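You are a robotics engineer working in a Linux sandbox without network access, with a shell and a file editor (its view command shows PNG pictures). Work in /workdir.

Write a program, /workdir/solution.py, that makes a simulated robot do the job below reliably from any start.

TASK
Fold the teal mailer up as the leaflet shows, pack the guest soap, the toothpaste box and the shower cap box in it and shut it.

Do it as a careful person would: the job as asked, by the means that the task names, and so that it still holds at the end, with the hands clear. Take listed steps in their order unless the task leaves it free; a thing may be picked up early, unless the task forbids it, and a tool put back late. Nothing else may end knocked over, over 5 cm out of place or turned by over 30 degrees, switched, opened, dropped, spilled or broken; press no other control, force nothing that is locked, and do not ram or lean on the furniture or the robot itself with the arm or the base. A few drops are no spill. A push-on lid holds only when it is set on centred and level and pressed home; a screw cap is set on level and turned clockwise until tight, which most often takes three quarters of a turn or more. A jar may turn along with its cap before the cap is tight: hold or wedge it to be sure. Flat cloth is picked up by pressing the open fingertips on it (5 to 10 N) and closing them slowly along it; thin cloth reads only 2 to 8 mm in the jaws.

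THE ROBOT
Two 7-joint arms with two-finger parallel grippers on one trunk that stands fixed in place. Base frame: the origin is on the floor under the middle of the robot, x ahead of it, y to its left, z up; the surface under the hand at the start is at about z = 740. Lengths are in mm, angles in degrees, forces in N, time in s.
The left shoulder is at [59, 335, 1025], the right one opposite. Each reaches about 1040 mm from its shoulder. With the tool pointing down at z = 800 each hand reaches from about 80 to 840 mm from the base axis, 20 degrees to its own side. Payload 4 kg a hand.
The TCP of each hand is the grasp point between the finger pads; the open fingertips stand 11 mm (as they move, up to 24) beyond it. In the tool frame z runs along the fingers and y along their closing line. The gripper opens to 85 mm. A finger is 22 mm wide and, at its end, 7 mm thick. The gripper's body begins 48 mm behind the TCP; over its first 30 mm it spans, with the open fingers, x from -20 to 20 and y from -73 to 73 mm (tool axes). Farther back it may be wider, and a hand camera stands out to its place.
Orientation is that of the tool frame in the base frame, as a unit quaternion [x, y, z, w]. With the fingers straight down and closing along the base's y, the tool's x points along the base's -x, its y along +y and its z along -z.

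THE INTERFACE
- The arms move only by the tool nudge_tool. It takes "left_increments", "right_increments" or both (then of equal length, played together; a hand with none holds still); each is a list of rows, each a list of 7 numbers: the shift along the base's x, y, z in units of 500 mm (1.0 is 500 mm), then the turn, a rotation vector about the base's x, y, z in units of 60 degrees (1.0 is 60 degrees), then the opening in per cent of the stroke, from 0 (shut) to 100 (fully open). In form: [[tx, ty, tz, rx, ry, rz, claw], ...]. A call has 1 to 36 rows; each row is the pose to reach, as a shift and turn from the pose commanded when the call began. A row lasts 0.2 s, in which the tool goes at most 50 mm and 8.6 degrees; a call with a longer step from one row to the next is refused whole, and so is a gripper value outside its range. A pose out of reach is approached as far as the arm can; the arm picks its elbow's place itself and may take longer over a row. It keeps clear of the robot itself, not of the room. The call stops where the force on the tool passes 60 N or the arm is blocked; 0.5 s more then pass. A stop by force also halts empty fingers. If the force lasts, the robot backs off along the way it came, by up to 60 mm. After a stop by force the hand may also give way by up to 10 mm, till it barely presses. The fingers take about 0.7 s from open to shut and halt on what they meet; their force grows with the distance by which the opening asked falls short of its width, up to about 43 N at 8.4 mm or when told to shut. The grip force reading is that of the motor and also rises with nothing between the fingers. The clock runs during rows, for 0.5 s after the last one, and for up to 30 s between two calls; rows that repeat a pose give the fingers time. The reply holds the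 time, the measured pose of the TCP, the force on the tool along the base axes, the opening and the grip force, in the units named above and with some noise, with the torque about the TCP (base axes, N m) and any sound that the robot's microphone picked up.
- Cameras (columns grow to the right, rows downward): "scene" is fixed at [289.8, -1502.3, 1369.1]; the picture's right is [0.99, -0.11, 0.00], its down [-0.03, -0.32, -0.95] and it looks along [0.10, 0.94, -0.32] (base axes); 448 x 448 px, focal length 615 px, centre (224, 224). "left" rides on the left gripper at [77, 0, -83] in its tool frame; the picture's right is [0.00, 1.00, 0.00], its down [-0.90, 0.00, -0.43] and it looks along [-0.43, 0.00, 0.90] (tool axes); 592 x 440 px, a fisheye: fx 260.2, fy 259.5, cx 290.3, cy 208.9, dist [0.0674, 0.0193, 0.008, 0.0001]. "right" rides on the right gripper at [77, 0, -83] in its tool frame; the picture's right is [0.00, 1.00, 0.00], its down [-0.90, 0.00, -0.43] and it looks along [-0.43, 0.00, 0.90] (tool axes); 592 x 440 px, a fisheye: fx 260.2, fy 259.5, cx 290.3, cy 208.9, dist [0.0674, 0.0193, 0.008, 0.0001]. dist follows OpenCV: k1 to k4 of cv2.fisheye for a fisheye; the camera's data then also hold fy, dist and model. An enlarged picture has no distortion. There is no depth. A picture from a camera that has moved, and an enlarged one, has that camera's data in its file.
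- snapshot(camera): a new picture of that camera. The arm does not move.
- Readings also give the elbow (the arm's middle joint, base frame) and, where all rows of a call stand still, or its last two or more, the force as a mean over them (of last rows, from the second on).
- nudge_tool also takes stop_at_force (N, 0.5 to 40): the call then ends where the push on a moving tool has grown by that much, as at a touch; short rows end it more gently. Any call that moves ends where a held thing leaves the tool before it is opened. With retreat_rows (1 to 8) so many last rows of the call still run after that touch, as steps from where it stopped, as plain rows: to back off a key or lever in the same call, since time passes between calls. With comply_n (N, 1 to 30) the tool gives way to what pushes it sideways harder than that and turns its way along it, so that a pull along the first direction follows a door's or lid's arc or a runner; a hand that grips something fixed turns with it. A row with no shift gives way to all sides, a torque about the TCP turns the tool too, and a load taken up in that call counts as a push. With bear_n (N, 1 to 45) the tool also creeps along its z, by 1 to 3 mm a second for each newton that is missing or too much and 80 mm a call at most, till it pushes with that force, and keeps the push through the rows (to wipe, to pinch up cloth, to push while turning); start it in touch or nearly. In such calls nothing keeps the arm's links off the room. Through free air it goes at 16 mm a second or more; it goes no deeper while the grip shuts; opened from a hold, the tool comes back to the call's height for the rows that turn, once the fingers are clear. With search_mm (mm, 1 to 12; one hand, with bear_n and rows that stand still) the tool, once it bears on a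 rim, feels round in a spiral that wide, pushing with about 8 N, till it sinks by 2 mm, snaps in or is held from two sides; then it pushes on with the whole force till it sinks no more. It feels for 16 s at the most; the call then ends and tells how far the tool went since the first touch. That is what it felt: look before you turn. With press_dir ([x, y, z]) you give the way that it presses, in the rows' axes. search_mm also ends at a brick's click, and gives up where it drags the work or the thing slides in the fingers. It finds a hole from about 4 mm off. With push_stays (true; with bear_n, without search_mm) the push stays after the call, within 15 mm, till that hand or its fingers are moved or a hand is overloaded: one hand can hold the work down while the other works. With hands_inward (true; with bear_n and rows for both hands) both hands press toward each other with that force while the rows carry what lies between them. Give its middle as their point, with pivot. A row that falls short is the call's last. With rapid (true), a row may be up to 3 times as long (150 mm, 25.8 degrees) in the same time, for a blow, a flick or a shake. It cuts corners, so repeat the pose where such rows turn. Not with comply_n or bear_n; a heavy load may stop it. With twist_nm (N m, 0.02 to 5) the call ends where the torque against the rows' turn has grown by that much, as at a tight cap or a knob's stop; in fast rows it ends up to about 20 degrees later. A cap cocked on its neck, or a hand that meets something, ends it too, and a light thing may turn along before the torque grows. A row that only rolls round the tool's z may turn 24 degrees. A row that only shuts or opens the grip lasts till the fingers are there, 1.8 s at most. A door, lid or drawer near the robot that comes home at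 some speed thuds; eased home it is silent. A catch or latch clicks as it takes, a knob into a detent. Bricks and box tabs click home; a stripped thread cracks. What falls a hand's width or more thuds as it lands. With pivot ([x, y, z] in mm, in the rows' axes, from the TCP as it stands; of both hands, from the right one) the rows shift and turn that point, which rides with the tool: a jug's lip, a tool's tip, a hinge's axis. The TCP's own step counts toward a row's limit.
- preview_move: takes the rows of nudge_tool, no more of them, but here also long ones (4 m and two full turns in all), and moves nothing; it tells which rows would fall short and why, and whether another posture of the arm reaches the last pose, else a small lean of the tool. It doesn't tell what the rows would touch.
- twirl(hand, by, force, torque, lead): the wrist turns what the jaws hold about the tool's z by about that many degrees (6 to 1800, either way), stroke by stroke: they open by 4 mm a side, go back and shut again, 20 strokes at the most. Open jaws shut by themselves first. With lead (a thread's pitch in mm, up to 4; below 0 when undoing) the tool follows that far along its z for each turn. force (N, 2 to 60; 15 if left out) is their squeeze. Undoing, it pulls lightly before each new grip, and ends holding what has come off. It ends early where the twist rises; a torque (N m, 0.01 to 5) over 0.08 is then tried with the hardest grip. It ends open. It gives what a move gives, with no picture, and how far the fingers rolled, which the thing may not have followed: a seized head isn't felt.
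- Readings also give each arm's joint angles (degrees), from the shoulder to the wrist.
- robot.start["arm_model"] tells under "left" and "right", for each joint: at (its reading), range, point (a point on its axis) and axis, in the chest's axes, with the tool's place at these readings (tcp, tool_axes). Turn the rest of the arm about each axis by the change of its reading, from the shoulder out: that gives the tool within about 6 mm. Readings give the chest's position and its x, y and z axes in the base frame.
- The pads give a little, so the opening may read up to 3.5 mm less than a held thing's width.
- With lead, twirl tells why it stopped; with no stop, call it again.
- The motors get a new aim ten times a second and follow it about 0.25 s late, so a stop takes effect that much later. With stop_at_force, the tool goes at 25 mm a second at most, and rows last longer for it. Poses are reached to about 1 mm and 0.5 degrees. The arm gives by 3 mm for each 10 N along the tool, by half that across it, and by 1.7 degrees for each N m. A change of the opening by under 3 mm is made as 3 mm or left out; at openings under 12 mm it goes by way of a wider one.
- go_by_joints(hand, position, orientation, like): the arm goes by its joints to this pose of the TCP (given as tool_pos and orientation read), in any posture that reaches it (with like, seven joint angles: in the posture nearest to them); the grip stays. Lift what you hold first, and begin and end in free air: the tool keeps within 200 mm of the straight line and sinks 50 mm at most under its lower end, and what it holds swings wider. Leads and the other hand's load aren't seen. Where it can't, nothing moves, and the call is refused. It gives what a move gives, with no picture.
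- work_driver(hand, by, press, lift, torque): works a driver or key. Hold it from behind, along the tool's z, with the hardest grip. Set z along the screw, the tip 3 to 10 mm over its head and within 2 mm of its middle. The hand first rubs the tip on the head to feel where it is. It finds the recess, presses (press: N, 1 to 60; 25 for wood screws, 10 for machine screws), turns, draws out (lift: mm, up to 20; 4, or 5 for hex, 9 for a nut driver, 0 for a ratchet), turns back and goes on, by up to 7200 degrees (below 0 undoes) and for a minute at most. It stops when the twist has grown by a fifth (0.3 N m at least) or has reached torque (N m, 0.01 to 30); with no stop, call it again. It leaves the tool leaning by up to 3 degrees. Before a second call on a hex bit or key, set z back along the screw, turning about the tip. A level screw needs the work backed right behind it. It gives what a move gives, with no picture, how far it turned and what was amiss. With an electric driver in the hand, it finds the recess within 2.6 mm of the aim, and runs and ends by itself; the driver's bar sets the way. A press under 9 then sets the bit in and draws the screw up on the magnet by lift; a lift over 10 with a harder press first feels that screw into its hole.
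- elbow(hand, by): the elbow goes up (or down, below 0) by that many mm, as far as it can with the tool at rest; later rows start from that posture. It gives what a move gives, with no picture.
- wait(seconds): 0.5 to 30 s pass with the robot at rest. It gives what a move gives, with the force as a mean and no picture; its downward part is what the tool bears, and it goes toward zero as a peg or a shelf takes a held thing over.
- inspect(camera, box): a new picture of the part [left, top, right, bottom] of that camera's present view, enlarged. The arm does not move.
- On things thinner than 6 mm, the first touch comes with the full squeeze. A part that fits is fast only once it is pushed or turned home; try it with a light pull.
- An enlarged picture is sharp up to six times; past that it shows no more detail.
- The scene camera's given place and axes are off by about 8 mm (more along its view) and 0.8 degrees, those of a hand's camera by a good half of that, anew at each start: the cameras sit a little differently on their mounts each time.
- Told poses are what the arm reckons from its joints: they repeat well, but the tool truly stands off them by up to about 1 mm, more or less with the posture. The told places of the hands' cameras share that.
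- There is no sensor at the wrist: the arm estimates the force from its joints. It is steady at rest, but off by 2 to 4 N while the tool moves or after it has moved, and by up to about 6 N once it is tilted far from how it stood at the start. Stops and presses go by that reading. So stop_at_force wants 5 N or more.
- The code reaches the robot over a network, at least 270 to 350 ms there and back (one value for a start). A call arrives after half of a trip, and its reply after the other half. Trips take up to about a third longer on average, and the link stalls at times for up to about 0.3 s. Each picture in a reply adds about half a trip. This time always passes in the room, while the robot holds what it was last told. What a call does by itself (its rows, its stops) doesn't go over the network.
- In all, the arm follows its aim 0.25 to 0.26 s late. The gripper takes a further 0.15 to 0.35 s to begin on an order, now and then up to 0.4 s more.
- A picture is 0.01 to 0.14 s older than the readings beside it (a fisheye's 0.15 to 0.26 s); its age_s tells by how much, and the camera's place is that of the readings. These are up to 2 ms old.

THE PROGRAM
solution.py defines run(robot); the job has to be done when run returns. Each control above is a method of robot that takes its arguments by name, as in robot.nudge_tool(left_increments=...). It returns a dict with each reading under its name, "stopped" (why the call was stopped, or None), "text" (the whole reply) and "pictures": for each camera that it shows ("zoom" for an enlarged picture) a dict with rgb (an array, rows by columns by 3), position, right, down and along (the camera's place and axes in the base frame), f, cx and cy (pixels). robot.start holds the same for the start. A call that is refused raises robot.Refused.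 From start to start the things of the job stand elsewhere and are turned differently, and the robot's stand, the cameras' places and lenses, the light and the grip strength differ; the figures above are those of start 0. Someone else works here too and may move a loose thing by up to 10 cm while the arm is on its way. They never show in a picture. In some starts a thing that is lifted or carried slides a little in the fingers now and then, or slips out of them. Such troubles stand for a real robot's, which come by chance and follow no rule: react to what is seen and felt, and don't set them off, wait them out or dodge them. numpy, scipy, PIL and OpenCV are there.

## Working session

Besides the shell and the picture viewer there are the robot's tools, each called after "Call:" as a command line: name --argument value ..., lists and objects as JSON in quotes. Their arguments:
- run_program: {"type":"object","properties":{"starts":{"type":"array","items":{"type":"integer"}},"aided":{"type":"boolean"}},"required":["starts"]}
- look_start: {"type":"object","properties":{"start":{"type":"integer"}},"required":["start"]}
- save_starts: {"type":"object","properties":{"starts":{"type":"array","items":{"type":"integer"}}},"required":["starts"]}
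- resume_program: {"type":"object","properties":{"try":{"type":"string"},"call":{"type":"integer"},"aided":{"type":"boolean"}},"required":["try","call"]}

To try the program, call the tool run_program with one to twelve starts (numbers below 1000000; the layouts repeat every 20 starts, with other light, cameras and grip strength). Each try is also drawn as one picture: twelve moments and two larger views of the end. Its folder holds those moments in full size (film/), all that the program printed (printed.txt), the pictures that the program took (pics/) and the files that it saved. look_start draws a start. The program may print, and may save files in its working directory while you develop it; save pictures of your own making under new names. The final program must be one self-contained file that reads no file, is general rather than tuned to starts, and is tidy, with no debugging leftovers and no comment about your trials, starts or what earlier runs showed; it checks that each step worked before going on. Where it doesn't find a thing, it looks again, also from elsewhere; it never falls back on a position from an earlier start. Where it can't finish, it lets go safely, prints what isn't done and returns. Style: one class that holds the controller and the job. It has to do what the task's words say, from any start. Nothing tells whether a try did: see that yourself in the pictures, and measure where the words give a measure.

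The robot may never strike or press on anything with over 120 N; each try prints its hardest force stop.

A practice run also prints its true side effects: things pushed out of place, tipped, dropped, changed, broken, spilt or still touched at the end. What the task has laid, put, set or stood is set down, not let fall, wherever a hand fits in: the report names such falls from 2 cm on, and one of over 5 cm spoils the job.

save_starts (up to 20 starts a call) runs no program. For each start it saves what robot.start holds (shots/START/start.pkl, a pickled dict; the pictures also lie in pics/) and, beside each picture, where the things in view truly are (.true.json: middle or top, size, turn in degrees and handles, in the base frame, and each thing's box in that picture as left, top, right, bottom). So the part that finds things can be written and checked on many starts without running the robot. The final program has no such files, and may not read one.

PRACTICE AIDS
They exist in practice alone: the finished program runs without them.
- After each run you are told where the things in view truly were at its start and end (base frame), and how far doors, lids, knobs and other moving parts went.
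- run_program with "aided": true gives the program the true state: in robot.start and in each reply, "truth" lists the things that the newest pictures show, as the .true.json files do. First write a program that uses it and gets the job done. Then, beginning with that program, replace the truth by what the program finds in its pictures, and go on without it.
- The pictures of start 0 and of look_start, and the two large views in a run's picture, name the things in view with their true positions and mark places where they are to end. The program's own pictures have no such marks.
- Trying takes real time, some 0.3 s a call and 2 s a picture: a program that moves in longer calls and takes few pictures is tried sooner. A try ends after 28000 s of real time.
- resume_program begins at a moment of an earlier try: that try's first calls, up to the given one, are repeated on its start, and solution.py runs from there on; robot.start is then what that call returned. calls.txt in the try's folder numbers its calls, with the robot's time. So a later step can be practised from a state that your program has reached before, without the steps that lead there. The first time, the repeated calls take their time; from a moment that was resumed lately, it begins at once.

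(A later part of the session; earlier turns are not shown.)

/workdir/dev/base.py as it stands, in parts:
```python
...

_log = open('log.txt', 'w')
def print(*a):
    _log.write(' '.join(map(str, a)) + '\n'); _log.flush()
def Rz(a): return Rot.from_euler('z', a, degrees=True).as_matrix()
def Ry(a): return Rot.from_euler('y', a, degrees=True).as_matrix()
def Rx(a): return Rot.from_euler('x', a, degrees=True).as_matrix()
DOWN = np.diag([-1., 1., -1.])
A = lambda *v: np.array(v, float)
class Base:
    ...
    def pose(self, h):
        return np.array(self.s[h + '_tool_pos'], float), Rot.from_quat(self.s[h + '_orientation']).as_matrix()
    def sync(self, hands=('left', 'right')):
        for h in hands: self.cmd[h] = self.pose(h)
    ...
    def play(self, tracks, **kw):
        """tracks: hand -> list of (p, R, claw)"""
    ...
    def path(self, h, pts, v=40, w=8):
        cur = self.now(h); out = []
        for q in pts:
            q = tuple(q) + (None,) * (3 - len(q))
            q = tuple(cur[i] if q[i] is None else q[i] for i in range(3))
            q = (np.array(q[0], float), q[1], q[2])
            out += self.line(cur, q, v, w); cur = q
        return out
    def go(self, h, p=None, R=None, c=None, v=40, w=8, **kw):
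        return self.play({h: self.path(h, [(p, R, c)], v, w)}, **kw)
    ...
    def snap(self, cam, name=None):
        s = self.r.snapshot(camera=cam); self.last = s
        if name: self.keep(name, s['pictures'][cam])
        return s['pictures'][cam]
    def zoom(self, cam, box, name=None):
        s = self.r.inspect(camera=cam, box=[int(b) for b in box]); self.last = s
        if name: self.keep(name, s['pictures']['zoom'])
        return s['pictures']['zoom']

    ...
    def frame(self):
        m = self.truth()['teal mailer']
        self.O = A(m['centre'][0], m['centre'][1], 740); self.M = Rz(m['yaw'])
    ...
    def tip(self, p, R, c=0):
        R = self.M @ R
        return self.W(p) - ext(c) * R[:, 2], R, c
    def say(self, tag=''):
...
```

Call:
run_program --starts '[16]' --aided true

```text
start 16: the program ran to its end; ended at 49 s after 35 calls; force stops 0; side effects: guest box is still touched; picture: runs/003_start16/film.png
truly, at the start (base frame, mm): teal mailer middle [564.0, -80.0, 741.0], turned -85.0 degrees; guest soap middle [512.0, 222.0, 749.0], turned 129.0 degrees; teal mailer inside top [568.0, -79.0, 743.0], turned -85.0 degrees; toothpaste box middle [547.0, -421.0, 749.0], turned 103.0 degrees; shower cap box middle [728.0, 238.0, 748.0], turned 96.0 degrees; teal mailer right front ear middle [489.0, -205.0, 741.0], turned to -0.0 degrees (shut 90.0, open 0.0); teal mailer right outer wall middle [574.0, -209.0, 741.0], turned to -0.0 degrees (shut 90.0, open 0.0); teal mailer right wall top middle [577.0, -244.0, 741.0], turned to 0.0 degrees (shut 90.0, open 0.0); teal mailer front wall middle [478.0, -86.0, 741.0], turned to 0.0 degrees (shut 90.0, open 0.0); teal mailer right inner wall middle [580.0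, -278.0, 741.0], turned to 0.0 degrees (shut 90.0, open 0.0); teal mailer right back ear middle [658.0, -191.0, 741.0], turned to 0.0 degrees (shut 90.0, open 0.0); teal mailer left inner wall middle [548.0, 119.0, 741.0], turned to 0.0 degrees (shut 90.0, open 0.0); teal mailer back wall middle [650.0, -73.0, 741.0], turned to -0.0 degrees (shut 90.0, open 0.0); teal mailer left wall top middle [551.0, 85.0, 741.0], turned to 0.0 degrees (shut 90.0, open 0.0); teal mailer left outer wall middle [554.0, 50.0, 741.0], turned to -0.0 degrees (shut 90.0, open 0.0); teal mailer left front ear middle [470.0, 32.0, 741.0], turned to -0.0 degrees (shut 90.0, open 0.0)
truly, at the end (base frame, mm): teal mailer middle [517.0, -28.0, 741.0], turned -91.0 degrees; guest soap middle [509.0, 242.0, 749.0], turned 125.0 degrees; teal mailer inside top [521.0, -28.0, 743.0], turned -91.0 degrees; toothpaste box middle [547.0, -421.0, 749.0], turned 103.0 degrees; shower cap box middle [728.0, 238.0, 748.0], turned 96.0 degrees; teal mailer left outer wall middle [518.0, 102.0, 741.0], turned to -0.0 degrees (shut 90.0, open 0.0); teal mailer back wall middle [603.0, -29.0, 741.0], turned to -0.0 degrees (shut 90.0, open 0.0); teal mailer left back ear middle [603.0, 90.0, 742.0], turned to 0.1 degrees (shut 90.0, open 0.0); teal mailer front wall middle [431.0, -27.0, 742.0], turned to 0.1 degrees (shut 90.0, open 0.0); teal mailer right front ear middle [431.0, -146.0, 742.0], turned to 0.1 degrees (shut 90.0, open 0.0); teal mailer left wall top middle [519.0, 137.0, 742.0], turned to 0.0 degrees (shut 90.0, open 0.0); teal mailer left front ear middle [434.0, 92.0, 742.0], turned to 0.0 degrees (shut 90.0, open 0.0); teal mailer left inner wall middle [519.0, 171.0, 742.0], turned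 to 0.0 degrees (shut 90.0, open 0.0); teal mailer lid middle [688.0, -30.0, 741.0], turned to -0.0 degrees (shut 90.0, open 0.0); teal mailer left lid wing middle [689.0, 81.0, 742.0], turned to 0.0 degrees (shut 90.0, open 0.0); teal mailer right outer wall middle [516.0, -158.0, 742.0], turned to 0.0 degrees (shut 90.0, open 0.0)
truly, parts that move: teal mailer right front ear turns from 90 (shut) to 0 (open) degrees: -0 at the start, -0 to 0.1 on the way, 0.1 at the end; teal mailer right outer wall turns from 90 (shut) to 0 (open) degrees: -0 at the start, -0 to -0 on the way, 0 at the end; teal mailer right wall top turns from 90 (shut) to 0 (open) degrees: 0 at the start, 0 to 0 on the way, -0 at the end; teal mailer front wall turns from 90 (shut) to 0 (open) degrees: 0 at the start, 0 to 0.1 on the way, 0.1 at the end; teal mailer right inner wall turns from 90 (shut) to 0 (open) degrees: 0 at the start, 0 to 0 on the way, -0 at the end; teal mailer right back ear turns from 90 (shut) to 0 (open) degrees: 0 at the start, 0 to 0.3 on the way, 0.3 at the end; teal mailer left inner wall turns from 90 (shut) to 0 (open) degrees: 0 at the start, 0 to 0 on the way, 0 at the end; teal mailer back wall turns from 90 (shut) to 0 (open) degrees: -0 at the start, -0 to -0 on the way, -0 at the end
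41) y-85 t0 |
dragged t=13 L(-299.5,-49.8,236.0) F(0,-1,0) w0 R(1.0,2.2,2.8) F(1,1,7) w86 M(517,-28,741) y-91 t0 |
up t=15 L(-299.6,-49.7,235.9) F(0,-1,0) w0 R(0.0,0.0,60.4) F(0,0,0) w85 M(517,-28,741) y-91 t0 |
up t=18 L(-326.6,-72.3,235.9) F(0,-1,-0) w0 R(60.2,-129.6,60.1) F(-1,1,0) w0 M(517,-28,741) y-91 t0 |
above t=21 L(-40.1,20.0,11.5) F(2,-2,-1) w0 R(60.1,-129.6,59.9) F(-2,0,-0) w0 M(517,-28,741) y-91 t0 |
hold t=23 L(-39.9,20.3,3.7) F(1,-3,5) w0 R(60.1,-129.7,59.9) F(-2,0,0) w0 M(517,-28,741) y-91 t0 |
dn t=24 L(-39.9,20.3,3.7) F(1,-3,5) w0 R(60.4,-130.2,4.9) F(-1,0,2) w0 M(517,-28,741) y-91 t0 |
z2.0 t=25 L(-39.9,20.3,3.7) F(1,-3,5) w0 R(60.2,-129.8,1.9) F(-1,1,2) w0 M(517,-28,741) y-91 t0 |
z1.0 t=26 L(-39.9,20.3,3.7) F(1,-3,5) w0 R(60.3,-130.0,1.0) F(-1,0,1) w0 M(517,-28,741) y-91 t0 |
z0.0 t=27 L(-39.9,20.4,3.7) F(1,-3,5) w0 R(60.3,-130.0,-0.0) F(-1,1,1) w0 M(517,-28,741) y-91 t0 |
z-1.0 t=28 L(-39.9,20.4,3.7) F(1,-3,5) w0 R(60.3,-130.0,-0.1) F(-1,1,4) w0 M(517,-28,741) y-91 t0 |
z0.7 t=29 L(-39.9,20.4,3.7) F(1,-3,5) w0 R(60.4,-130.2,-0.0) F(-1,1,1) w0 M(517,-28,741) y-91 t0 |
v-127 t=30 L(-39.9,20.4,3.7) F(1,-3,5) w0 R(60.0,-126.5,0.2) F(-1,1,0) w0 M(517,-28,741) y-91 t0 |
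v-126 t=31 L(-39.9,20.4,3.7) F(1,-3,5) w0 R(60.5,-125.8,0.2) F(-1,1,1) w0 M(517,-28,741) y-91 t0 |
v-125 t=32 L(-39.9,20.4,3.7) F(1,-3,5) w0 R(59.8,-124.8,0.1) F(-0,1,0) w0 M(517,-28,741) y-91 t0 |
v-124 t=33 L(-39.9,20.4,3.7) F(1,-3,5) w0 R(60.1,-123.8,0.2) F(-0,1,0) w0 M(517,-28,741) y-91 t0 |
v-123 t=34 L(-39.9,20.4,3.7) F(1,-3,5) w0 R(60.5,-123.0,0.2) F(0,1,0) w0 M(517,-28,741) y-91 t0 |
a3 t=36 L(-39.9,20.4,3.7) F(1,-3,5) w0 R(60.2,-123.1,4.3) F(-0,0,0) w0 M(517,-28,741) y-91 t0 |
a6 t=37 L(-39.9,20.4,3.7) F(1,-3,5) w0 R(60.4,-122.3,7.4) F(-0,-0,1) w0 M(517,-28,741) y-91 t0 |
a10 t=38 L(-39.9,20.4,3.7) F(1,-3,5) w0 R(59.9,-121.9,11.3) F(0,-0,1) w0 M(517,-28,741) y-91 t0 |
a20 t=40 L(-39.9,20.4,3.7) F(1,-3,5) w0 R(60.0,-119.5,21.6) F(-0,-0,1) w0 M(517,-28,741) y-91 t0 |
a30 t=41 L(-39.9,20.4,3.7) F(1,-3,5) w0 R(59.9,-114.4,30.9) F(-0,-0,1) w0 M(517,-28,741) y-91 t0 |
a40 t=43 L(-39.9,20.4,3.7) F(1,-3,5) w0 R(60.2,-108.1,39.6) F(0,-1,0) w0 M(517,-28,741) y-91 t0 |
a50 t=45 L(-39.9,20.4,3.7) F(1,-3,5) w0 R(60.3,-100.8,46.9) F(0,0,0) w0 M(517,-28,741) y-91 t0 |
a60 t=46 L(-39.9,20.4,3.7) F(1,-3,5) w0 R(60.6,-92.0,53.3) F(-1,1,-0) w0 M(517,-28,741) y-91 t0 |
rel t=49 L(-39.9,20.4,3.7) F(1,-3,5) w0 R(60.0,-140.3,60.3) F(0,-0,-0) w0 M(517,-28,741) y-91 t0 |
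57.046735525131226
```

```bash
cd /workdir/runs; d=$(ls -d * | tail -1); echo $d; head -24 $d/printed.txt
```

```text
003_start16
 t=0 L(-286.0,-35.3,268.3) F(0,0,0) w85 R(107.3,-65.5,226.6) F(0,0,0) w85 M(564,-80,741) y-85 t0 |
above t=4 L(-388.1,-80.2,236.0) F(0,-1,0) w0 R(-0.2,-0.1,11.5) F(-1,0,0) w85 M(564,-80,741) y-85 t0 |
z5 t=5 L(-388.1,-80.2,235.9) F(0,-1,0) w0 R(0.1,0.0,4.6) F(-1,-1,0) w85 M(564,-80,741) y-85 t0 |
z4 t=6 L(-388.1,-80.2,236.0) F(0,-1,0) w0 R(0.1,0.1,3.7) F(-1,-1,0) w85 M(564,-80,741) y-85 t0 |
z3 t=7 L(-388.1,-80.2,236.0) F(0,-1,0) w0 R(0.0,0.3,3.2) F(-1,-0,1) w85 M(564,-80,741) y-85 t0 |
z2 t=8 L(-388.1,-80.3,236.0) F(0,-1,0) w0 R(0.4,0.2,3.1) F(-0,-1,3) w85 M(564,-80,741) y-85 t0 |
z1 t=9 L(-388.1,-80.3,236.0) F(0,-1,0) w0 R(0.4,0.2,3.1) F(0,-2,5) w85 M(564,-80,741) y-85 t0 |
z0 t=10 L(-388.1,-80.3,236.0) F(0,-1,0) w0 R(0.4,0.2,3.0) F(0,-2,6) w86 M(564,-80,741) y-85 t0 |
z-1 t=11 L(-388.1,-80.4,236.0) F(0,-1,0) w0 R(0.4,0.2,3.0) F(0,-3,8) w86 M(564,-80,741) y-85 t0 |
dragged t=13 L(-299.5,-49.8,236.0) F(0,-1,0) w0 R(1.0,2.2,2.8) F(1,1,7) w86 M(517,-28,741) y-91 t0 |
up t=15 L(-299.6,-49.7,235.9) F(0,-1,0) w0 R(0.0,0.0,60.4) F(0,0,0) w85 M(517,-28,741) y-91 t0 |
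up t=18 L(-326.6,-72.3,235.9) F(0,-1,-0) w0 R(60.2,-129.6,60.1) F(-1,1,0) w0 M(517,-28,741) y-91 t0 |
above t=21 L(-40.1,20.0,11.5) F(2,-2,-1) w0 R(60.1,-129.6,59.9) F(-2,0,-0) w0 M(517,-28,741) y-91 t0 |
hold t=23 L(-39.9,20.3,3.7) F(1,-3,5) w0 R(60.1,-129.7,59.9) F(-2,0,0) w0 M(517,-28,741) y-91 t0 |
dn t=24 L(-39.9,20.3,3.7) F(1,-3,5) w0 R(60.4,-130.2,4.9) F(-1,0,2) w0 M(517,-28,741) y-91 t0 |
z2.0 t=25 L(-39.9,20.3,3.7) F(1,-3,5) w0 R(60.2,-129.8,1.9) F(-1,1,2) w0 M(517,-28,741) y-91 t0 |
z1.0 t=26 L(-39.9,20.3,3.7) F(1,-3,5) w0 R(60.3,-130.0,1.0) F(-1,0,1) w0 M(517,-28,741) y-91 t0 |
z0.0 t=27 L(-39.9,20.4,3.7) F(1,-3,5) w0 R(60.3,-130.0,-0.0) F(-1,1,1) w0 M(517,-28,741) y-91 t0 |
z-1.0 t=28 L(-39.9,20.4,3.7) F(1,-3,5) w0 R(60.3,-130.0,-0.1) F(-1,1,4) w0 M(517,-28,741) y-91 t0 |
z0.7 t=29 L(-39.9,20.4,3.7) F(1,-3,5) w0 R(60.4,-130.2,-0.0) F(-1,1,1) w0 M(517,-28,741) y-91 t0 |
v-127 t=30 L(-39.9,20.4,3.7) F(1,-3,5) w0 R(60.0,-126.5,0.2) F(-1,1,0) w0 M(517,-28,741) y-91 t0 |
v-126 t=31 L(-39.9,20.4,3.7) F(1,-3,5) w0 R(60.5,-125.8,0.2) F(-1,1,1) w0 M(517,-28,741) y-91 t0 |
v-125 t=32 L(-39.9,20.4,3.7) F(1,-3,5) w0 R(59.8,-124.8,0.1) F(-0,1,0) w0 M(517,-28,741) y-91 t0 |
v-124 t=33 L(-39.9,20.4,3.7) F(1,-3,5) w0 R(60.1,-123.8,0.2) F(-0,1,0) w0 M(517,-28,741) y-91 t0 |
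```

```bash
cd /workdir; python3 - <<'EOF'
s=open('dev/base.py').read()
s=s.replace("def Rz(a)","""_log = open('log.txt', 'w')
def print(*a):
    _log.write(' '.join(map(str, a)) + '\\n'); _log.flush()
def Rz(a)""",1)
open('dev/base.py','w').write(s)
EOF
cat > dev/last <<'EOF'
#!/bin/bash
cd /workdir/runs; echo /workdir/runs/$(ls -d * | sort -n | tail -${1:-1} | head -1)
EOF
chmod +x dev/last
cat > dev/e3.py <<'EOF'
def run(robot):
    b = Base(robot); b.frame(); b.say()
    D = Rz(90) @ DOWN
    # left camera looks horizontally along -y at the right gripper
    b.go('left', [450, 330, 1000])
    RL = Rx(-64.5) @ Rz(-90) @ DOWN
    cam = A(450, 130, 1000)
    try:
        b.s = robot.go_by_joints(hand='left', position=list(cam - RL @ A(77,0,-83)), orientation=list(Rot.from_matrix(RL).as_quat())); b.sync(['left'])
    except robot.Refused as e: print(e)
    print(b.s['text'])
    for k,(yaw,c) in enumerate([(0,0),(90,0),(90,100),(90,35)]):
        b.go('right', [450,-200,935], Rz(yaw) @ DOWN, c); b.go('right'); b.s=robot.wait(seconds=.5)
        b.zoom('left', [190,109,390,309], 'g%d'%k)
        pickle.dump(b.pose('right'), open('gp%d.pkl'%k,'wb'))
    for k,(yaw,c) in enumerate([(90,0),(0,0)]):
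        b.go('right', [450,-100,1010], Rz(yaw) @ DOWN, c); b.go('right'); b.s=robot.wait(seconds=.5)
        b.zoom('left', [240,159,340,259], 'h%d'%k)
    for ax,an in [(Ry,0),(Ry,10),(Ry,25),(Ry,40),(Rx,10),(Rx,25),(Rx,45)]:
        R = ax(an) @ D
        b.go('right', *b.tip((250,-120,30), R, 0))
        b.go('right', *b.tip((250,-120,12), R, 0))
        b.go('right', *b.tip((250,-120,-6), R, 0), v=1, stop_at_force=5); b.say('%s %d'%(ax.__name__,an))
        b.go('right', *b.tip((250,-120,30), R, 0)); b.say('  back')
    b.play({'right': b.path('right', [b.tip((0,0,60), D, 100), b.tip((0,0,12), D, 100)])}); b.say('above')
    b.go('right', *b.tip((0,0,-5), D, 100), v=5); b.say('press')
    for u in (2,4,6,10,20,40):
        b.go('right', *b.tip((0,-u,-5), D, 100), v=5); b.say('drag')
    for u in (2,4,6,10,20,40):
        b.go('right', *b.tip((u,-40,-5), D, 100), v=5); b.say('drag')
    b.go('right', *b.tip((0,0,-5), D, 100), v=15); b.say('drag back')
    b.go('right', *b.tip((0,0,60), D, 100), v=15); b.say('up')
EOF
cat dev/base.py dev/e3.py > solution.py
```

```text
(no output)
```

Call:
run_program --starts '[16]' --aided true

```text
start 16: the program ran to its end; ended at 118 s after 70 calls; force stops 0; side effects: none; picture: runs/004_start16/film.png
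truly, at the start (base frame, mm): teal mailer middle [564.0, -80.0, 741.0], turned -85.0 degrees; guest soap middle [512.0, 222.0, 749.0], turned 129.0 degrees; teal mailer inside top [568.0, -79.0, 743.0], turned -85.0 degrees; toothpaste box middle [547.0, -421.0, 749.0], turned 103.0 degrees; shower cap box middle [728.0, 238.0, 748.0], turned 96.0 degrees; teal mailer right front ear middle [489.0, -205.0, 741.0], turned to -0.0 degrees (shut 90.0, open 0.0); teal mailer right outer wall middle [574.0, -209.0, 741.0], turned to -0.0 degrees (shut 90.0, open 0.0); teal mailer right wall top middle [577.0, -244.0, 741.0], turned to 0.0 degrees (shut 90.0, open 0.0); teal mailer front wall middle [478.0, -86.0, 741.0], turned to 0.0 degrees (shut 90.0, open 0.0); teal mailer right inner wall middle [580.0, -278.0, 741.0], turned to 0.0 degrees (shut 90.0, open 0.0); teal mailer right back ear middle [658.0, -191.0, 741.0], turned to 0.0 degrees (shut 90.0, open 0.0); teal mailer left inner wall middle [548.0, 119.0, 741.0], turned to 0.0 degrees (shut 90.0, open 0.0); teal mailer back wall middle [650.0, -73.0, 741.0], turned to -0.0 degrees (shut 90.0, open 0.0); teal mailer left wall top middle [551.0, 85.0, 741.0], turned to 0.0 degrees (shut 90.0, open 0.0); teal mailer left outer wall middle [554.0, 50.0, 741.0], turned to -0.0 degrees (shut 90.0, open 0.0); teal mailer left front ear middle [470.0, 32.0, 741.0], turned to -0.0 degrees (shut 90.0, open 0.0)
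truly, at the end (base frame, mm): teal mailer middle [563.0, -83.0, 742.0], turned -85.0 degrees; guest soap middle [512.0, 222.0, 749.0], turned 129.0 degrees; teal mailer inside top [567.0, -83.0, 743.0], turned -85.0 degrees; toothpaste box middle [547.0, -421.0, 749.0], turned 103.0 degrees; shower cap box middle [728.0, 238.0, 748.0], turned 96.0 degrees; teal mailer back wall middle [649.0, -76.0, 742.0], turned to -0.0 degrees (shut 90.0, open 0.0); teal mailer front wall middle [477.0, -91.0, 742.0], turned to 0.1 degrees (shut 90.0, open 0.0); teal mailer left outer wall middle [552.0, 46.0, 742.0], turned to 0.0 degrees (shut 90.0, open 0.0); teal mailer right outer wall middle [574.0, -213.0, 742.0], turned to 0.0 degrees (shut 90.0, open 0.0); teal mailer left back ear middle [637.0, 43.0, 742.0], turned to 0.0 degrees (shut 90.0, open 0.0); teal mailer left front ear middle [468.0, 28.0, 742.0], turned to 0.0 degrees (shut 90.0, open 0.0); teal mailer right back ear middle [657.0, -195.0, 742.0], turned to 0.1 degrees (shut 90.0, open 0.0); teal mailer right front ear middle [489.0, -209.0, 742.0], turned to 0.1 degrees (shut 90.0, open 0.0); teal mailer left wall top middle [549.0, 81.0, 742.0], turned to 0.0 degrees (shut 90.0, open 0.0); teal mailer right wall top middle [577.0, -248.0, 742.0], turned to 0.0 degrees (shut 90.0, open 0.0); teal mailer lid middle [733.0, -69.0, 742.0], turned to -0.0 degrees (shut 90.0, open 0.0)
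truly, parts that move: teal mailer right front ear turns from 90 (shut) to 0 (open) degrees: -0 at the start, -0 to 0.1 on the way, 0.1 at the end; teal mailer right outer wall turns from 90 (shut) to 0 (open) degrees: -0 at the start, -0 to 0.1 on the way, 0 at the end; teal mailer right wall top turns from 90 (shut) to 0 (open) degrees: 0 at the start, 0 to 0 on the way, 0 at the end; teal mailer front wall turns from 90 (shut) to 0 (open) degrees: 0 at the start, 0 to 0.1 on the way, 0.1 at the end; teal mailer right inner wall turns from 90 (shut) to 0 (open) degrees: 0 at the start, 0 to 0 on the way, 0 at the end; teal mailer right back ear turns from 90 (shut) to 0 (open) degrees: 0 at the start, 0 to 0.1 on the way, 0.1 at the end; teal mailer left inner wall turns from 90 (shut) to 0 (open) degrees: 0 at the start, 0 to 0 on the way, 0 at the end; teal mailer back wall turns from 90 (shut) to 0 (open) degrees: -0 at the start, -0 to -0 on the way, -0 at the end
```

```bash
cd $(/workdir/dev/last); sed 's/L([^|]*w8[56] R/R/' log.txt | tail -n +19; python3 -c "
from PIL import Image
import numpy as np
M=Image.new('RGB',(592*3,592*2))
for i,n in enumerate('g0 g1 g2 g3 h0 h1'.split()): M.paste(Image.open(n+'.png').rotate(180),(i%3*592,i//3*592))
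M=Image.fromarray((255*(np.array(M)/255)**.55).astype(np.uint8))
M.save('/workdir/pics/b.png')"
```

```text
chest position: [0.0, -0.2, 1025.0]
chest axes: [[1.0, 0.0, 0.0], [0.0, 1.0, 0.0], [0.0, 0.0, 1.0]]
  stopped: stopped in row 15 (right hand): the force on the tool changed by as much as was asked; the commanded pose now lies on the row's line, as far along as the tool got
Ry 0 t=53 R(249.4,-120.3,0.1) F(-1,-1,1) w0 M(564,-80,741) y-85 t0 |
  back t=54 R(249.9,-120.2,29.9) F(0,-1,-0) w0 M(564,-80,741) y-85 t0 |
  stopped: stopped in row 13 (right hand): the force on the tool changed by as much as was asked; the commanded pose now lies on the row's line, as far along as the tool got
Ry 10 t=60 R(250.5,-120.4,0.7) F(-0,-0,1) w0 M(564,-80,741) y-85 t0 |
  back t=61 R(249.8,-119.8,30.5) F(-1,1,-0) w0 M(564,-80,741) y-85 t0 |
  stopped: stopped in row 14 (right hand): the force on the tool changed by as much as was asked; the commanded pose now lies on the row's line, as far along as the tool got
Ry 25 t=67 R(249.8,-120.4,1.7) F(-0,0,1) w0 M(564,-80,741) y-85 t0 |
  back t=68 R(249.9,-119.4,29.9) F(-1,-1,-0) w0 M(564,-80,741) y-85 t0 |
  stopped: stopped in row 12 (right hand): the force on the tool changed by as much as was asked; the commanded pose now lies on the row's line, as far along as the tool got
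Ry 40 t=74 R(249.9,-119.1,2.8) F(1,-0,-1) w0 M(564,-80,741) y-85 t0 |
  back t=75 R(250.3,-119.9,30.2) F(1,1,-1) w0 M(564,-80,741) y-85 t0 |
  stopped: stopped in row 12 (right hand): the force on the tool changed by as much as was asked; the commanded pose now lies on the row's line, as far along as the tool got
Rx 10 t=81 R(250.4,-120.9,1.7) F(-1,-1,1) w0 M(564,-80,741) y-85 t0 |
  back t=82 R(249.2,-119.2,30.1) F(-1,-0,-0) w0 M(564,-80,741) y-85 t0 |
  stopped: stopped in row 9 (right hand): the force on the tool changed by as much as was asked; the commanded pose now lies on the row's line, as far along as the tool got
Rx 25 t=87 R(249.7,-119.3,4.7) F(0,2,-0) w0 M(564,-80,741) y-85 t0 |
  back t=88 R(249.6,-120.1,29.8) F(0,2,-1) w0 M(564,-80,741) y-85 t0 |
  stopped: stopped in row 9 (right hand): the force on the tool changed by as much as was asked; the commanded pose now lies on the row's line, as far along as the tool got
Rx 45 t=94 R(250.7,-119.0,5.8) F(1,0,-0) w0 M(564,-80,741) y-85 t0 |
  FELL SHORT right 22
  back t=96 R(251.0,-117.9,5.8) F(0,0,-1) w0 M(564,-80,741) y-85 t0 |
above t=99 R(-0.8,-0.2,11.8) F(-1,-0,-0) w85 M(564,-80,741) y-85 t0 |
press t=101 R(-1.2,-0.2,3.0) F(2,-4,14) w86 M(564,-80,741) y-85 t0 |
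drag t=102 R(-1.1,-0.1,3.0) F(0,-1,14) w86 M(564,-80,741) y-85 t0 |
drag t=103 R(-1.0,-0.1,3.0) F(-1,4,12) w86 M(564,-80,741) y-85 t0 |
drag t=104 R(-0.4,-2.3,2.9) F(0,4,13) w86 M(562,-80,741) y-85 t0 |
drag t=105 R(-0.4,-6.0,2.9) F(-1,5,12) w86 M(558,-80,741) y-86 t0 |
drag t=106 R(-0.5,-15.4,2.8) F(0,5,12) w86 M(549,-81,741) y-86 t0 |
drag t=108 R(-0.8,-36.8,1.9) F(-1,4,11) w87 M(528,-83,741) y-86 t0 |
drag t=109 R(-0.1,-37.1,2.0) F(-3,3,11) w87 M(527,-83,741) y-86 t0 |
drag t=110 R(0.7,-37.3,2.0) F(-4,3,11) w87 M(527,-83,741) y-86 t0 |
drag t=111 R(2.3,-37.5,2.3) F(-4,3,11) w86 M(527,-83,741) y-86 t0 |
drag t=112 R(6.2,-38.8,2.3) F(-2,1,17) w86 M(526,-87,741) y-85 t0 |
drag t=114 R(15.7,-39.2,2.2) F(-5,1,12) w86 M(526,-95,741) y-85 t0 |
drag t=115 R(35.1,-39.3,2.2) F(-5,0,13) w86 M(528,-112,741) y-85 t0 |
drag back t=117 R(0.5,0.2,1.8) F(2,-2,11) w87 M(563,-83,741) y-85 t0 |
  stopped: stopped in row 3 (right hand): the held thing left the tool; the commanded pose is now the measured one
up t=118 R(-0.4,0.2,28.2) F(1,-0,0) w85 M(563,-83,742) y-85 t0 |
```

View /workdir/pics/b.png

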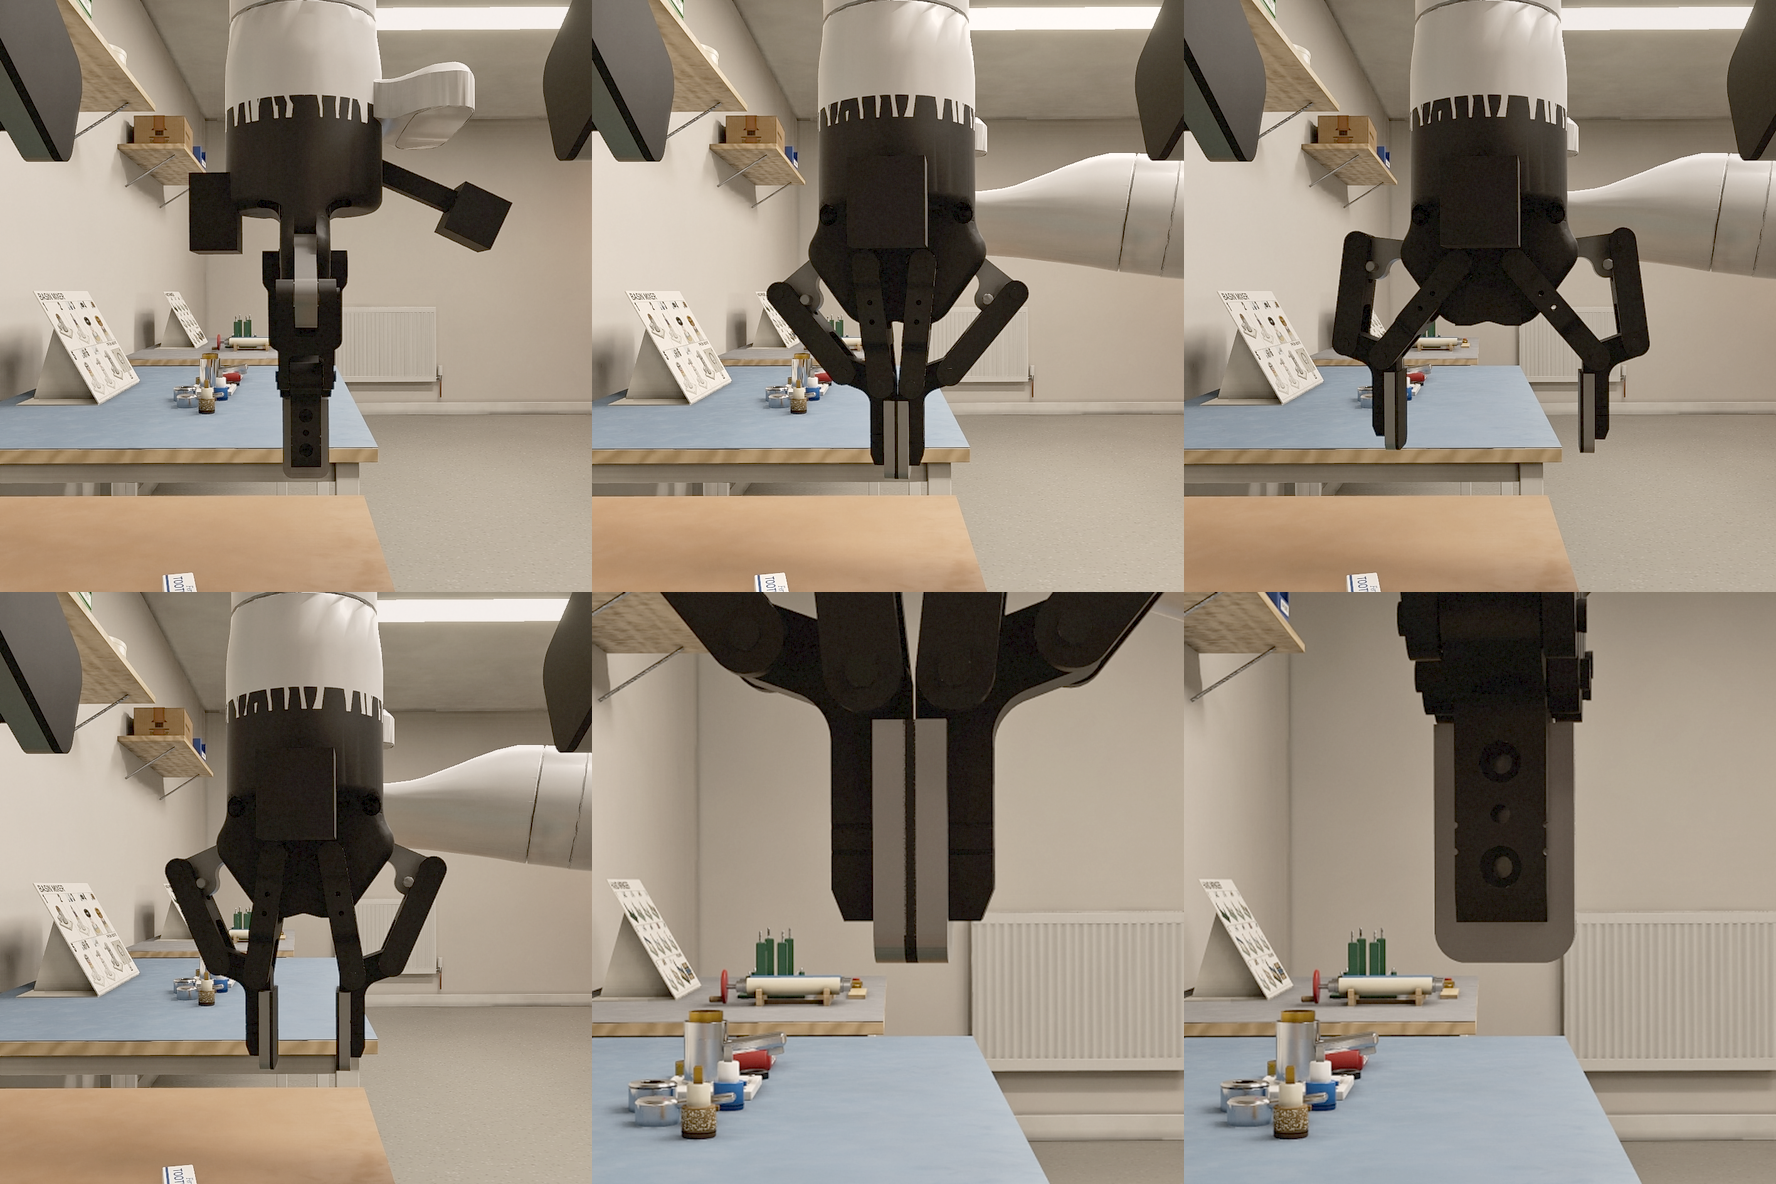

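```bash
cd /workdir; cat > dev/e2.py <<'EOF'
def run(robot):
    b = Base(robot); b.frame(); b.say()
    D = Rz(90) @ DOWN
    RR = Rz(90) @ D
    RL = Ry(-25) @ D
    b.play({'right': b.path('right', [b.tip((60,-130,60), RR), b.tip((60,-130,10), RR)]), 'left': b.path('left', [b.tip((-60,30,60), RL), b.tip((-60,30,12), RL)])}); b.say('above')
    b.go('left', *b.tip((-60,30,-2), RL), v=4); b.say('hold')
    b.go('right', *b.tip((60,-126,.3), RR, 0), v=4); b.say('dn')
    for v in (-123,-122,-121,-120,-119):
        b.go('right', *b.tip((60,v,.3), RR, 0)); b.say('v%d'%v)
    for a in (3,6,10,20,30,40,50,60):
        b.go('right', *b.tip((60,-54.5-5-59.5*np.cos(np.radians(a)),.3+59.5*np.sin(np.radians(a))), RR, 0), v=3); b.say('a%d'%a)
    b.zoom('scene',[100,130,360,390],'z1')
    b.go('right', *b.tip((60,-140,60), RR, 0), v=10); b.say('rel')
    b.s=robot.wait(seconds=3); b.say()
EOF
cat dev/base.py dev/e2.py > solution.py
```

```text
(no output)
```

Call:
run_program --starts '[16]' --aided true

```text
start 16: the program ran to its end; ended at 28 s after 19 calls; force stops 0; side effects: guest box is still touched; picture: runs/005_start16/film.png
truly, at the start (base frame, mm): teal mailer middle [564.0, -80.0, 741.0], turned -85.0 degrees; guest soap middle [512.0, 222.0, 749.0], turned 129.0 degrees; teal mailer inside top [568.0, -79.0, 743.0], turned -85.0 degrees; toothpaste box middle [547.0, -421.0, 749.0], turned 103.0 degrees; shower cap box middle [728.0, 238.0, 748.0], turned 96.0 degrees; teal mailer right front ear middle [489.0, -205.0, 741.0], turned to -0.0 degrees (shut 90.0, open 0.0); teal mailer right outer wall middle [574.0, -209.0, 741.0], turned to -0.0 degrees (shut 90.0, open 0.0); teal mailer right wall top middle [577.0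, -244.0, 741.0], turned to 0.0 degrees (shut 90.0, open 0.0); teal mailer front wall middle [478.0, -86.0, 741.0], turned to 0.0 degrees (shut 90.0, open 0.0); teal mailer right inner wall middle [580.0, -278.0, 741.0], turned to 0.0 degrees (shut 90.0, open 0.0); teal mailer right back ear middle [658.0, -191.0, 741.0], turned to 0.0 degrees (shut 90.0, open 0.0); teal mailer left inner wall middle [548.0, 119.0, 741.0], turned to 0.0 degrees (shut 90.0, open 0.0); teal mailer back wall middle [650.0, -73.0, 741.0], turned to -0.0 degrees (shut 90.0, open 0.0); teal mailer left wall top middle [551.0, 85.0, 741.0], turned to 0.0 degrees (shut 90.0, open 0.0); teal mailer left outer wall middle [554.0, 50.0, 741.0], turned to -0.0 degrees (shut 90.0, open 0.0); teal mailer left front ear middle [470.0, 32.0, 741.0], turned to -0.0 degrees (shut 90.0, open 0.0)
truly, at the end (base frame, mm): teal mailer middle [564.0, -80.0, 741.0], turned -85.0 degrees; guest soap middle [512.0, 222.0, 749.0], turned 129.0 degrees; teal mailer inside top [568.0, -79.0, 743.0], turned -85.0 degrees; toothpaste box middle [547.0, -421.0, 749.0], turned 103.0 degrees; shower cap box middle [728.0, 238.0, 748.0], turned 96.0 degrees; teal mailer left outer wall middle [554.0, 50.0, 742.0], turned to 0.0 degrees (shut 90.0, open 0.0); teal mailer left back ear middle [639.0, 46.0, 742.0], turned to 0.0 degrees (shut 90.0, open 0.0); teal mailer back wall middle [650.0, -73.0, 741.0], turned to 0.0 degrees (shut 90.0, open 0.0); teal mailer right front ear middle [489.0, -205.0, 742.0], turned to 0.0 degrees (shut 90.0, open 0.0); teal mailer left wall top middle [551.0, 85.0, 742.0], turned to -0.0 degrees (shut 90.0, open 0.0); teal mailer front wall middle [479.0, -87.0, 742.0], turned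 to 0.0 degrees (shut 90.0, open 0.0); teal mailer left front ear middle [471.0, 32.0, 742.0], turned to 0.0 degrees (shut 90.0, open 0.0); teal mailer left inner wall middle [549.0, 119.0, 742.0], turned to -0.0 degrees (shut 90.0, open 0.0); teal mailer left lid wing middle [726.0, 44.0, 742.0], turned to 0.0 degrees (shut 90.0, open 0.0); teal mailer lid middle [734.0, -66.0, 741.0], turned to -0.0 degrees (shut 90.0, open 0.0); teal mailer right outer wall middle [575.0, -209.0, 742.0], turned to -0.0 degrees (shut 90.0, open 0.0)
truly, parts that move: teal mailer right front ear turns from 90 (shut) to 0 (open) degrees: -0 at the start, -0 to -0 on the way, 0 at the end; teal mailer right outer wall turns from 90 (shut) to 0 (open) degrees: -0 at the start, -0 to -0 on the way, -0 at the end; teal mailer right wall top turns from 90 (shut) to 0 (open) degrees: 0 at the start, 0 to 0 on the way, 0 at the end; teal mailer front wall turns from 90 (shut) to 0 (open) degrees: 0 at the start, 0 to 0 on the way, 0 at the end; teal mailer right inner wall turns from 90 (shut) to 0 (open) degrees: 0 at the start, 0 to 0 on the way, 0 at the end; teal mailer right back ear turns from 90 (shut) to 0 (open) degrees: 0 at the start, 0 to 0 on the way, 0 at the end; teal mailer left inner wall turns from 90 (shut) to 0 (open) degrees: 0 at the start, 0 to 0 on the way, -0 at the end; teal mailer back wall turns from 90 (shut) to 0 (open) degrees: -0 at the start, -0 to -0 on the way, 0 at the end
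```

```bash
cd $(/workdir/dev/last); cat log.txt
```

```text
 t=0 L(-286.0,-35.3,268.3) F(0,0,0) w85 R(107.3,-65.5,226.6) F(0,0,0) w85 M(564,-80,741) y-85 t0 |
  FELL SHORT right 57
above t=4 L(-60.1,30.1,11.6) F(1,-1,0) w0 R(61.9,-127.2,67.1) F(-1,-1,1) w0 M(564,-80,741) y-85 t0 |
hold t=5 L(-60.1,30.9,3.6) F(-2,-4,10) w0 R(61.9,-127.5,67.3) F(-1,-1,0) w0 M(564,-80,741) y-85 t0 |
  FELL SHORT right 60
dn t=7 L(-60.1,30.9,3.6) F(-1,-4,10) w0 R(63.4,-128.4,59.7) F(-1,0,1) w0 M(564,-80,741) y-85 t0 |
  FELL SHORT right 57
v-123 t=8 L(-60.1,30.9,3.6) F(-2,-4,10) w0 R(64.5,-128.9,56.8) F(-2,-0,1) w0 M(564,-80,741) y-85 t0 |
  FELL SHORT right 54
v-122 t=9 L(-60.1,30.9,3.6) F(-2,-4,10) w0 R(64.4,-129.6,53.2) F(-1,1,2) w0 M(564,-80,741) y-85 t0 |
  FELL SHORT right 52
v-121 t=10 L(-60.0,30.9,3.6) F(-2,-4,10) w0 R(65.2,-130.3,51.1) F(-1,0,1) w0 M(564,-80,741) y-85 t0 |
  FELL SHORT right 50
v-120 t=11 L(-59.9,31.0,3.6) F(-1,-4,10) w0 R(65.0,-130.3,49.3) F(-1,0,1) w0 M(564,-80,741) y-85 t0 |
  FELL SHORT right 49
v-119 t=12 L(-59.9,31.0,3.6) F(-2,-4,10) w0 R(66.4,-130.1,47.5) F(-1,-0,1) w0 M(564,-80,741) y-85 t0 |
  FELL SHORT right 44
a3 t=13 L(-59.9,31.0,3.6) F(-1,-4,10) w0 R(67.2,-130.7,45.2) F(-1,0,1) w0 M(564,-80,741) y-85 t0 |
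  FELL SHORT right 39
a6 t=14 L(-59.9,31.0,3.6) F(-1,-4,10) w0 R(69.4,-130.4,43.1) F(-1,-0,1) w0 M(564,-80,741) y-85 t0 |
  FELL SHORT right 35
a10 t=16 L(-59.9,31.0,3.6) F(-1,-4,10) w0 R(69.9,-131.3,41.5) F(-1,-1,1) w0 M(564,-80,741) y-85 t0 |
  FELL SHORT right 27
a20 t=17 L(-59.9,31.0,3.6) F(-2,-4,10) w0 R(70.5,-131.7,40.4) F(-1,-0,1) w0 M(564,-80,741) y-85 t0 |
  FELL SHORT right 25
a30 t=18 L(-59.9,31.0,3.6) F(-2,-4,10) w0 R(71.1,-131.0,40.3) F(-1,0,1) w0 M(564,-80,741) y-85 t0 |
  FELL SHORT right 27
a40 t=20 L(-59.9,31.0,3.6) F(-1,-4,10) w0 R(71.4,-130.0,40.7) F(-1,-0,1) w0 M(564,-80,741) y-85 t0 |
  FELL SHORT right 33
a50 t=21 L(-59.9,31.0,3.6) F(-1,-4,10) w0 R(71.6,-129.3,41.9) F(-1,-0,0) w0 M(564,-80,741) y-85 t0 |
  FELL SHORT right 42
a60 t=22 L(-59.9,31.1,3.6) F(-1,-4,10) w0 R(72.9,-129.0,43.0) F(-1,0,1) w0 M(564,-80,741) y-85 t0 |
  FELL SHORT right 15
rel t=24 L(-59.8,31.0,3.7) F(-1,-4,10) w0 R(69.3,-134.3,49.1) F(-1,0,1) w0 M(564,-80,741) y-85 t0 |
 t=28 L(-59.8,31.1,3.7) F(-1,-4,10) w0 R(69.4,-134.2,49.2) F(-1,0,1) w0 M(564,-80,741) y-85 t0 |
```

```bash
cd /workdir; cat > dev/e.py <<'EOF'
def run(robot):
    b = Base(robot); b.frame(); b.say()
    D = Rz(90) @ DOWN
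    RR = Rz(90) @ D
    print(b.s['text'])
    print(robot.preview_move(right_increments=[[0,0,-.04,0,0,0,0],[0,0,-.1,0,0,0,0]])['text'])
    b.go('right', *b.tip((60,-126,10), RR, 0), v=10); print(b.s['text'])
    b.snap('scene','s')
EOF
cat dev/base.py dev/e.py > solution.py
```

```text
(no output)
```

Call:
resume_program --try "005_start16" --call 2 --aided true

```text
start 16: the program ran to its end; ended at 7 s after 3 calls; force stops 0; side effects: guest box is still touched; picture: runs/006_start16/film.png
truly, at the start (base frame, mm): teal mailer middle [564.0, -80.0, 741.0], turned -85.0 degrees; guest soap middle [512.0, 222.0, 749.0], turned 129.0 degrees; teal mailer inside top [568.0, -79.0, 743.0], turned -85.0 degrees; toothpaste box middle [547.0, -421.0, 749.0], turned 103.0 degrees; shower cap box middle [728.0, 238.0, 748.0], turned 96.0 degrees; teal mailer right front ear middle [489.0, -205.0, 741.0], turned to -0.0 degrees (shut 90.0, open 0.0); teal mailer right outer wall middle [574.0, -209.0, 741.0], turned to -0.0 degrees (shut 90.0, open 0.0); teal mailer right wall top middle [577.0, -244.0, 741.0], turned to 0.0 degrees (shut 90.0, open 0.0); teal mailer front wall middle [478.0, -86.0, 741.0], turned to 0.0 degrees (shut 90.0, open 0.0); teal mailer right inner wall middle [580.0, -278.0, 741.0], turned to 0.0 degrees (shut 90.0, open 0.0); teal mailer right back ear middle [658.0, -191.0, 741.0], turned to 0.0 degrees (shut 90.0, open 0.0); teal mailer left inner wall middle [548.0, 119.0, 741.0], turned to 0.0 degrees (shut 90.0, open 0.0); teal mailer back wall middle [650.0, -73.0, 741.0], turned to -0.0 degrees (shut 90.0, open 0.0); teal mailer left wall top middle [551.0, 85.0, 741.0], turned to 0.0 degrees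 (shut 90.0, open 0.0); teal mailer left outer wall middle [554.0, 50.0, 741.0], turned to -0.0 degrees (shut 90.0, open 0.0); teal mailer left front ear middle [470.0, 32.0, 741.0], turned to -0.0 degrees (shut 90.0, open 0.0)
truly, at the end (base frame, mm): teal mailer middle [564.0, -80.0, 741.0], turned -85.0 degrees; guest soap middle [512.0, 222.0, 749.0], turned 129.0 degrees; teal mailer inside top [568.0, -79.0, 743.0], turned -85.0 degrees; toothpaste box middle [547.0, -421.0, 749.0], turned 103.0 degrees; shower cap box middle [728.0, 238.0, 748.0], turned 96.0 degrees; teal mailer left outer wall middle [554.0, 50.0, 742.0], turned to 0.0 degrees (shut 90.0, open 0.0); teal mailer left back ear middle [639.0, 46.0, 742.0], turned to 0.0 degrees (shut 90.0, open 0.0); teal mailer back wall middle [650.0, -73.0, 741.0], turned to 0.0 degrees (shut 90.0, open 0.0); teal mailer left wall top middle [551.0, 85.0, 742.0], turned to -0.0 degrees (shut 90.0, open 0.0); teal mailer right front ear middle [489.0, -205.0, 742.0], turned to 0.0 degrees (shut 90.0, open 0.0); teal mailer front wall middle [479.0, -87.0, 742.0], turned to 0.0 degrees (shut 90.0, open 0.0); teal mailer left front ear middle [470.0, 32.0, 742.0], turned to 0.0 degrees (shut 90.0, open 0.0); teal mailer left inner wall middle [548.0, 119.0, 742.0], turned to -0.0 degrees (shut 90.0, open 0.0); teal mailer left lid wing middle [726.0, 44.0, 742.0], turned to 0.0 degrees (shut 90.0, open 0.0); teal mailer lid middle [734.0, -66.0, 741.0], turned to 0.0 degrees (shut 90.0, open 0.0); teal mailer right outer wall middle [574.0, -209.0, 742.0], turned to 0.0 degrees (shut 90.0, open 0.0)
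truly, parts that move: teal mailer right front ear turns from 90 (shut) to 0 (open) degrees: -0 at the start, -0 to -0 on the way, 0 at the end; teal mailer right outer wall turns from 90 (shut) to 0 (open) degrees: -0 at the start, -0 to -0 on the way, 0 at the end; teal mailer right wall top turns from 90 (shut) to 0 (open) degrees: 0 at the start, 0 to 0 on the way, 0 at the end; teal mailer front wall turns from 90 (shut) to 0 (open) degrees: 0 at the start, 0 to 0 on the way, 0 at the end; teal mailer right inner wall turns from 90 (shut) to 0 (open) degrees: 0 at the start, 0 to 0 on the way, 0 at the end; teal mailer right back ear turns from 90 (shut) to 0 (open) degrees: 0 at the start, 0 to 0 on the way, 0 at the end; teal mailer left inner wall turns from 90 (shut) to 0 (open) degrees: 0 at the start, 0 to 0 on the way, -0 at the end; teal mailer back wall turns from 90 (shut) to 0 (open) degrees: -0 at the start, -0 to -0 on the way, 0 at the end
```

```bash
cd $(/workdir/dev/last); grep -v -E 'torque|force|chest|width' log.txt; cp s.png /workdir/pics/a.png
```

```text
 t=5 L(-60.0,30.8,3.4) F(-2,-4,10) w0 R(61.9,-127.5,67.3) F(-1,-1,0) w0 M(564,-80,741) y-85 t0 |
time: 5.3
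left_tool_pos: [588.5, -7.4, 765.4]
left_orientation: [-0.042, 0.975, -0.216, 0.01]
left_joint angles: [2.6, 60.2, -36.3, 81.6, 15.4, 33.2, 143.3]
left_elbow: [423.0, 320.0, 1237.2]
right_tool_pos: [442.5, -152.8, 831.5]
right_orientation: [0.709, -0.705, -0.001, 0.001]
right_joint angles: [-11.6, 95.4, -116.9, 107.2, 87.1, 117.2, 175.3]
right_elbow: [468.1, -427.9, 990.9]
left joints allow a turn about the tool's z of: [60.0, -360.0]
right hand would fall short: row 2 (row 2: joint 6, 7 at its end (1 is at the shoulder); short by 31.0 mm and 0.0 degrees; another posture of the arm reaches the last pose)
  FELL SHORT right 53
time: 6.7
left_tool_pos: [588.5, -7.4, 765.4]
left_orientation: [-0.042, 0.975, -0.216, 0.01]
left_joint angles: [2.6, 60.2, -36.4, 81.5, 15.4, 33.2, 143.3]
left_elbow: [423.0, 320.0, 1237.2]
right_tool_pos: [442.4, -153.6, 827.0]
right_orientation: [0.709, -0.705, -0.001, 0.0]
right_joint angles: [-11.8, 95.8, -116.5, 107.5, 87.5, 116.9, 175.3]
right_elbow: [467.0, -430.1, 987.9]
right hand out of reach, approached as far as the arm can: row 1 (row 1: joint 6, 7 at its end (1 is at the shoulder); short by 5.0 mm and 1.0 degrees)
right joints allow a turn about the tool's z of: [360.0, 0.0]
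```

View /workdir/pics/a.png

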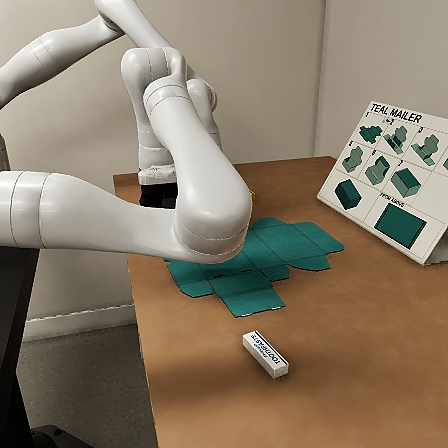

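```bash
cd /workdir; sed -i 's/RR = Rz(90) @ D$/RR = Rz(-90) @ D/' dev/e2.py; cat dev/base.py dev/e2.py > solution.py
```

```text
(no output)
```

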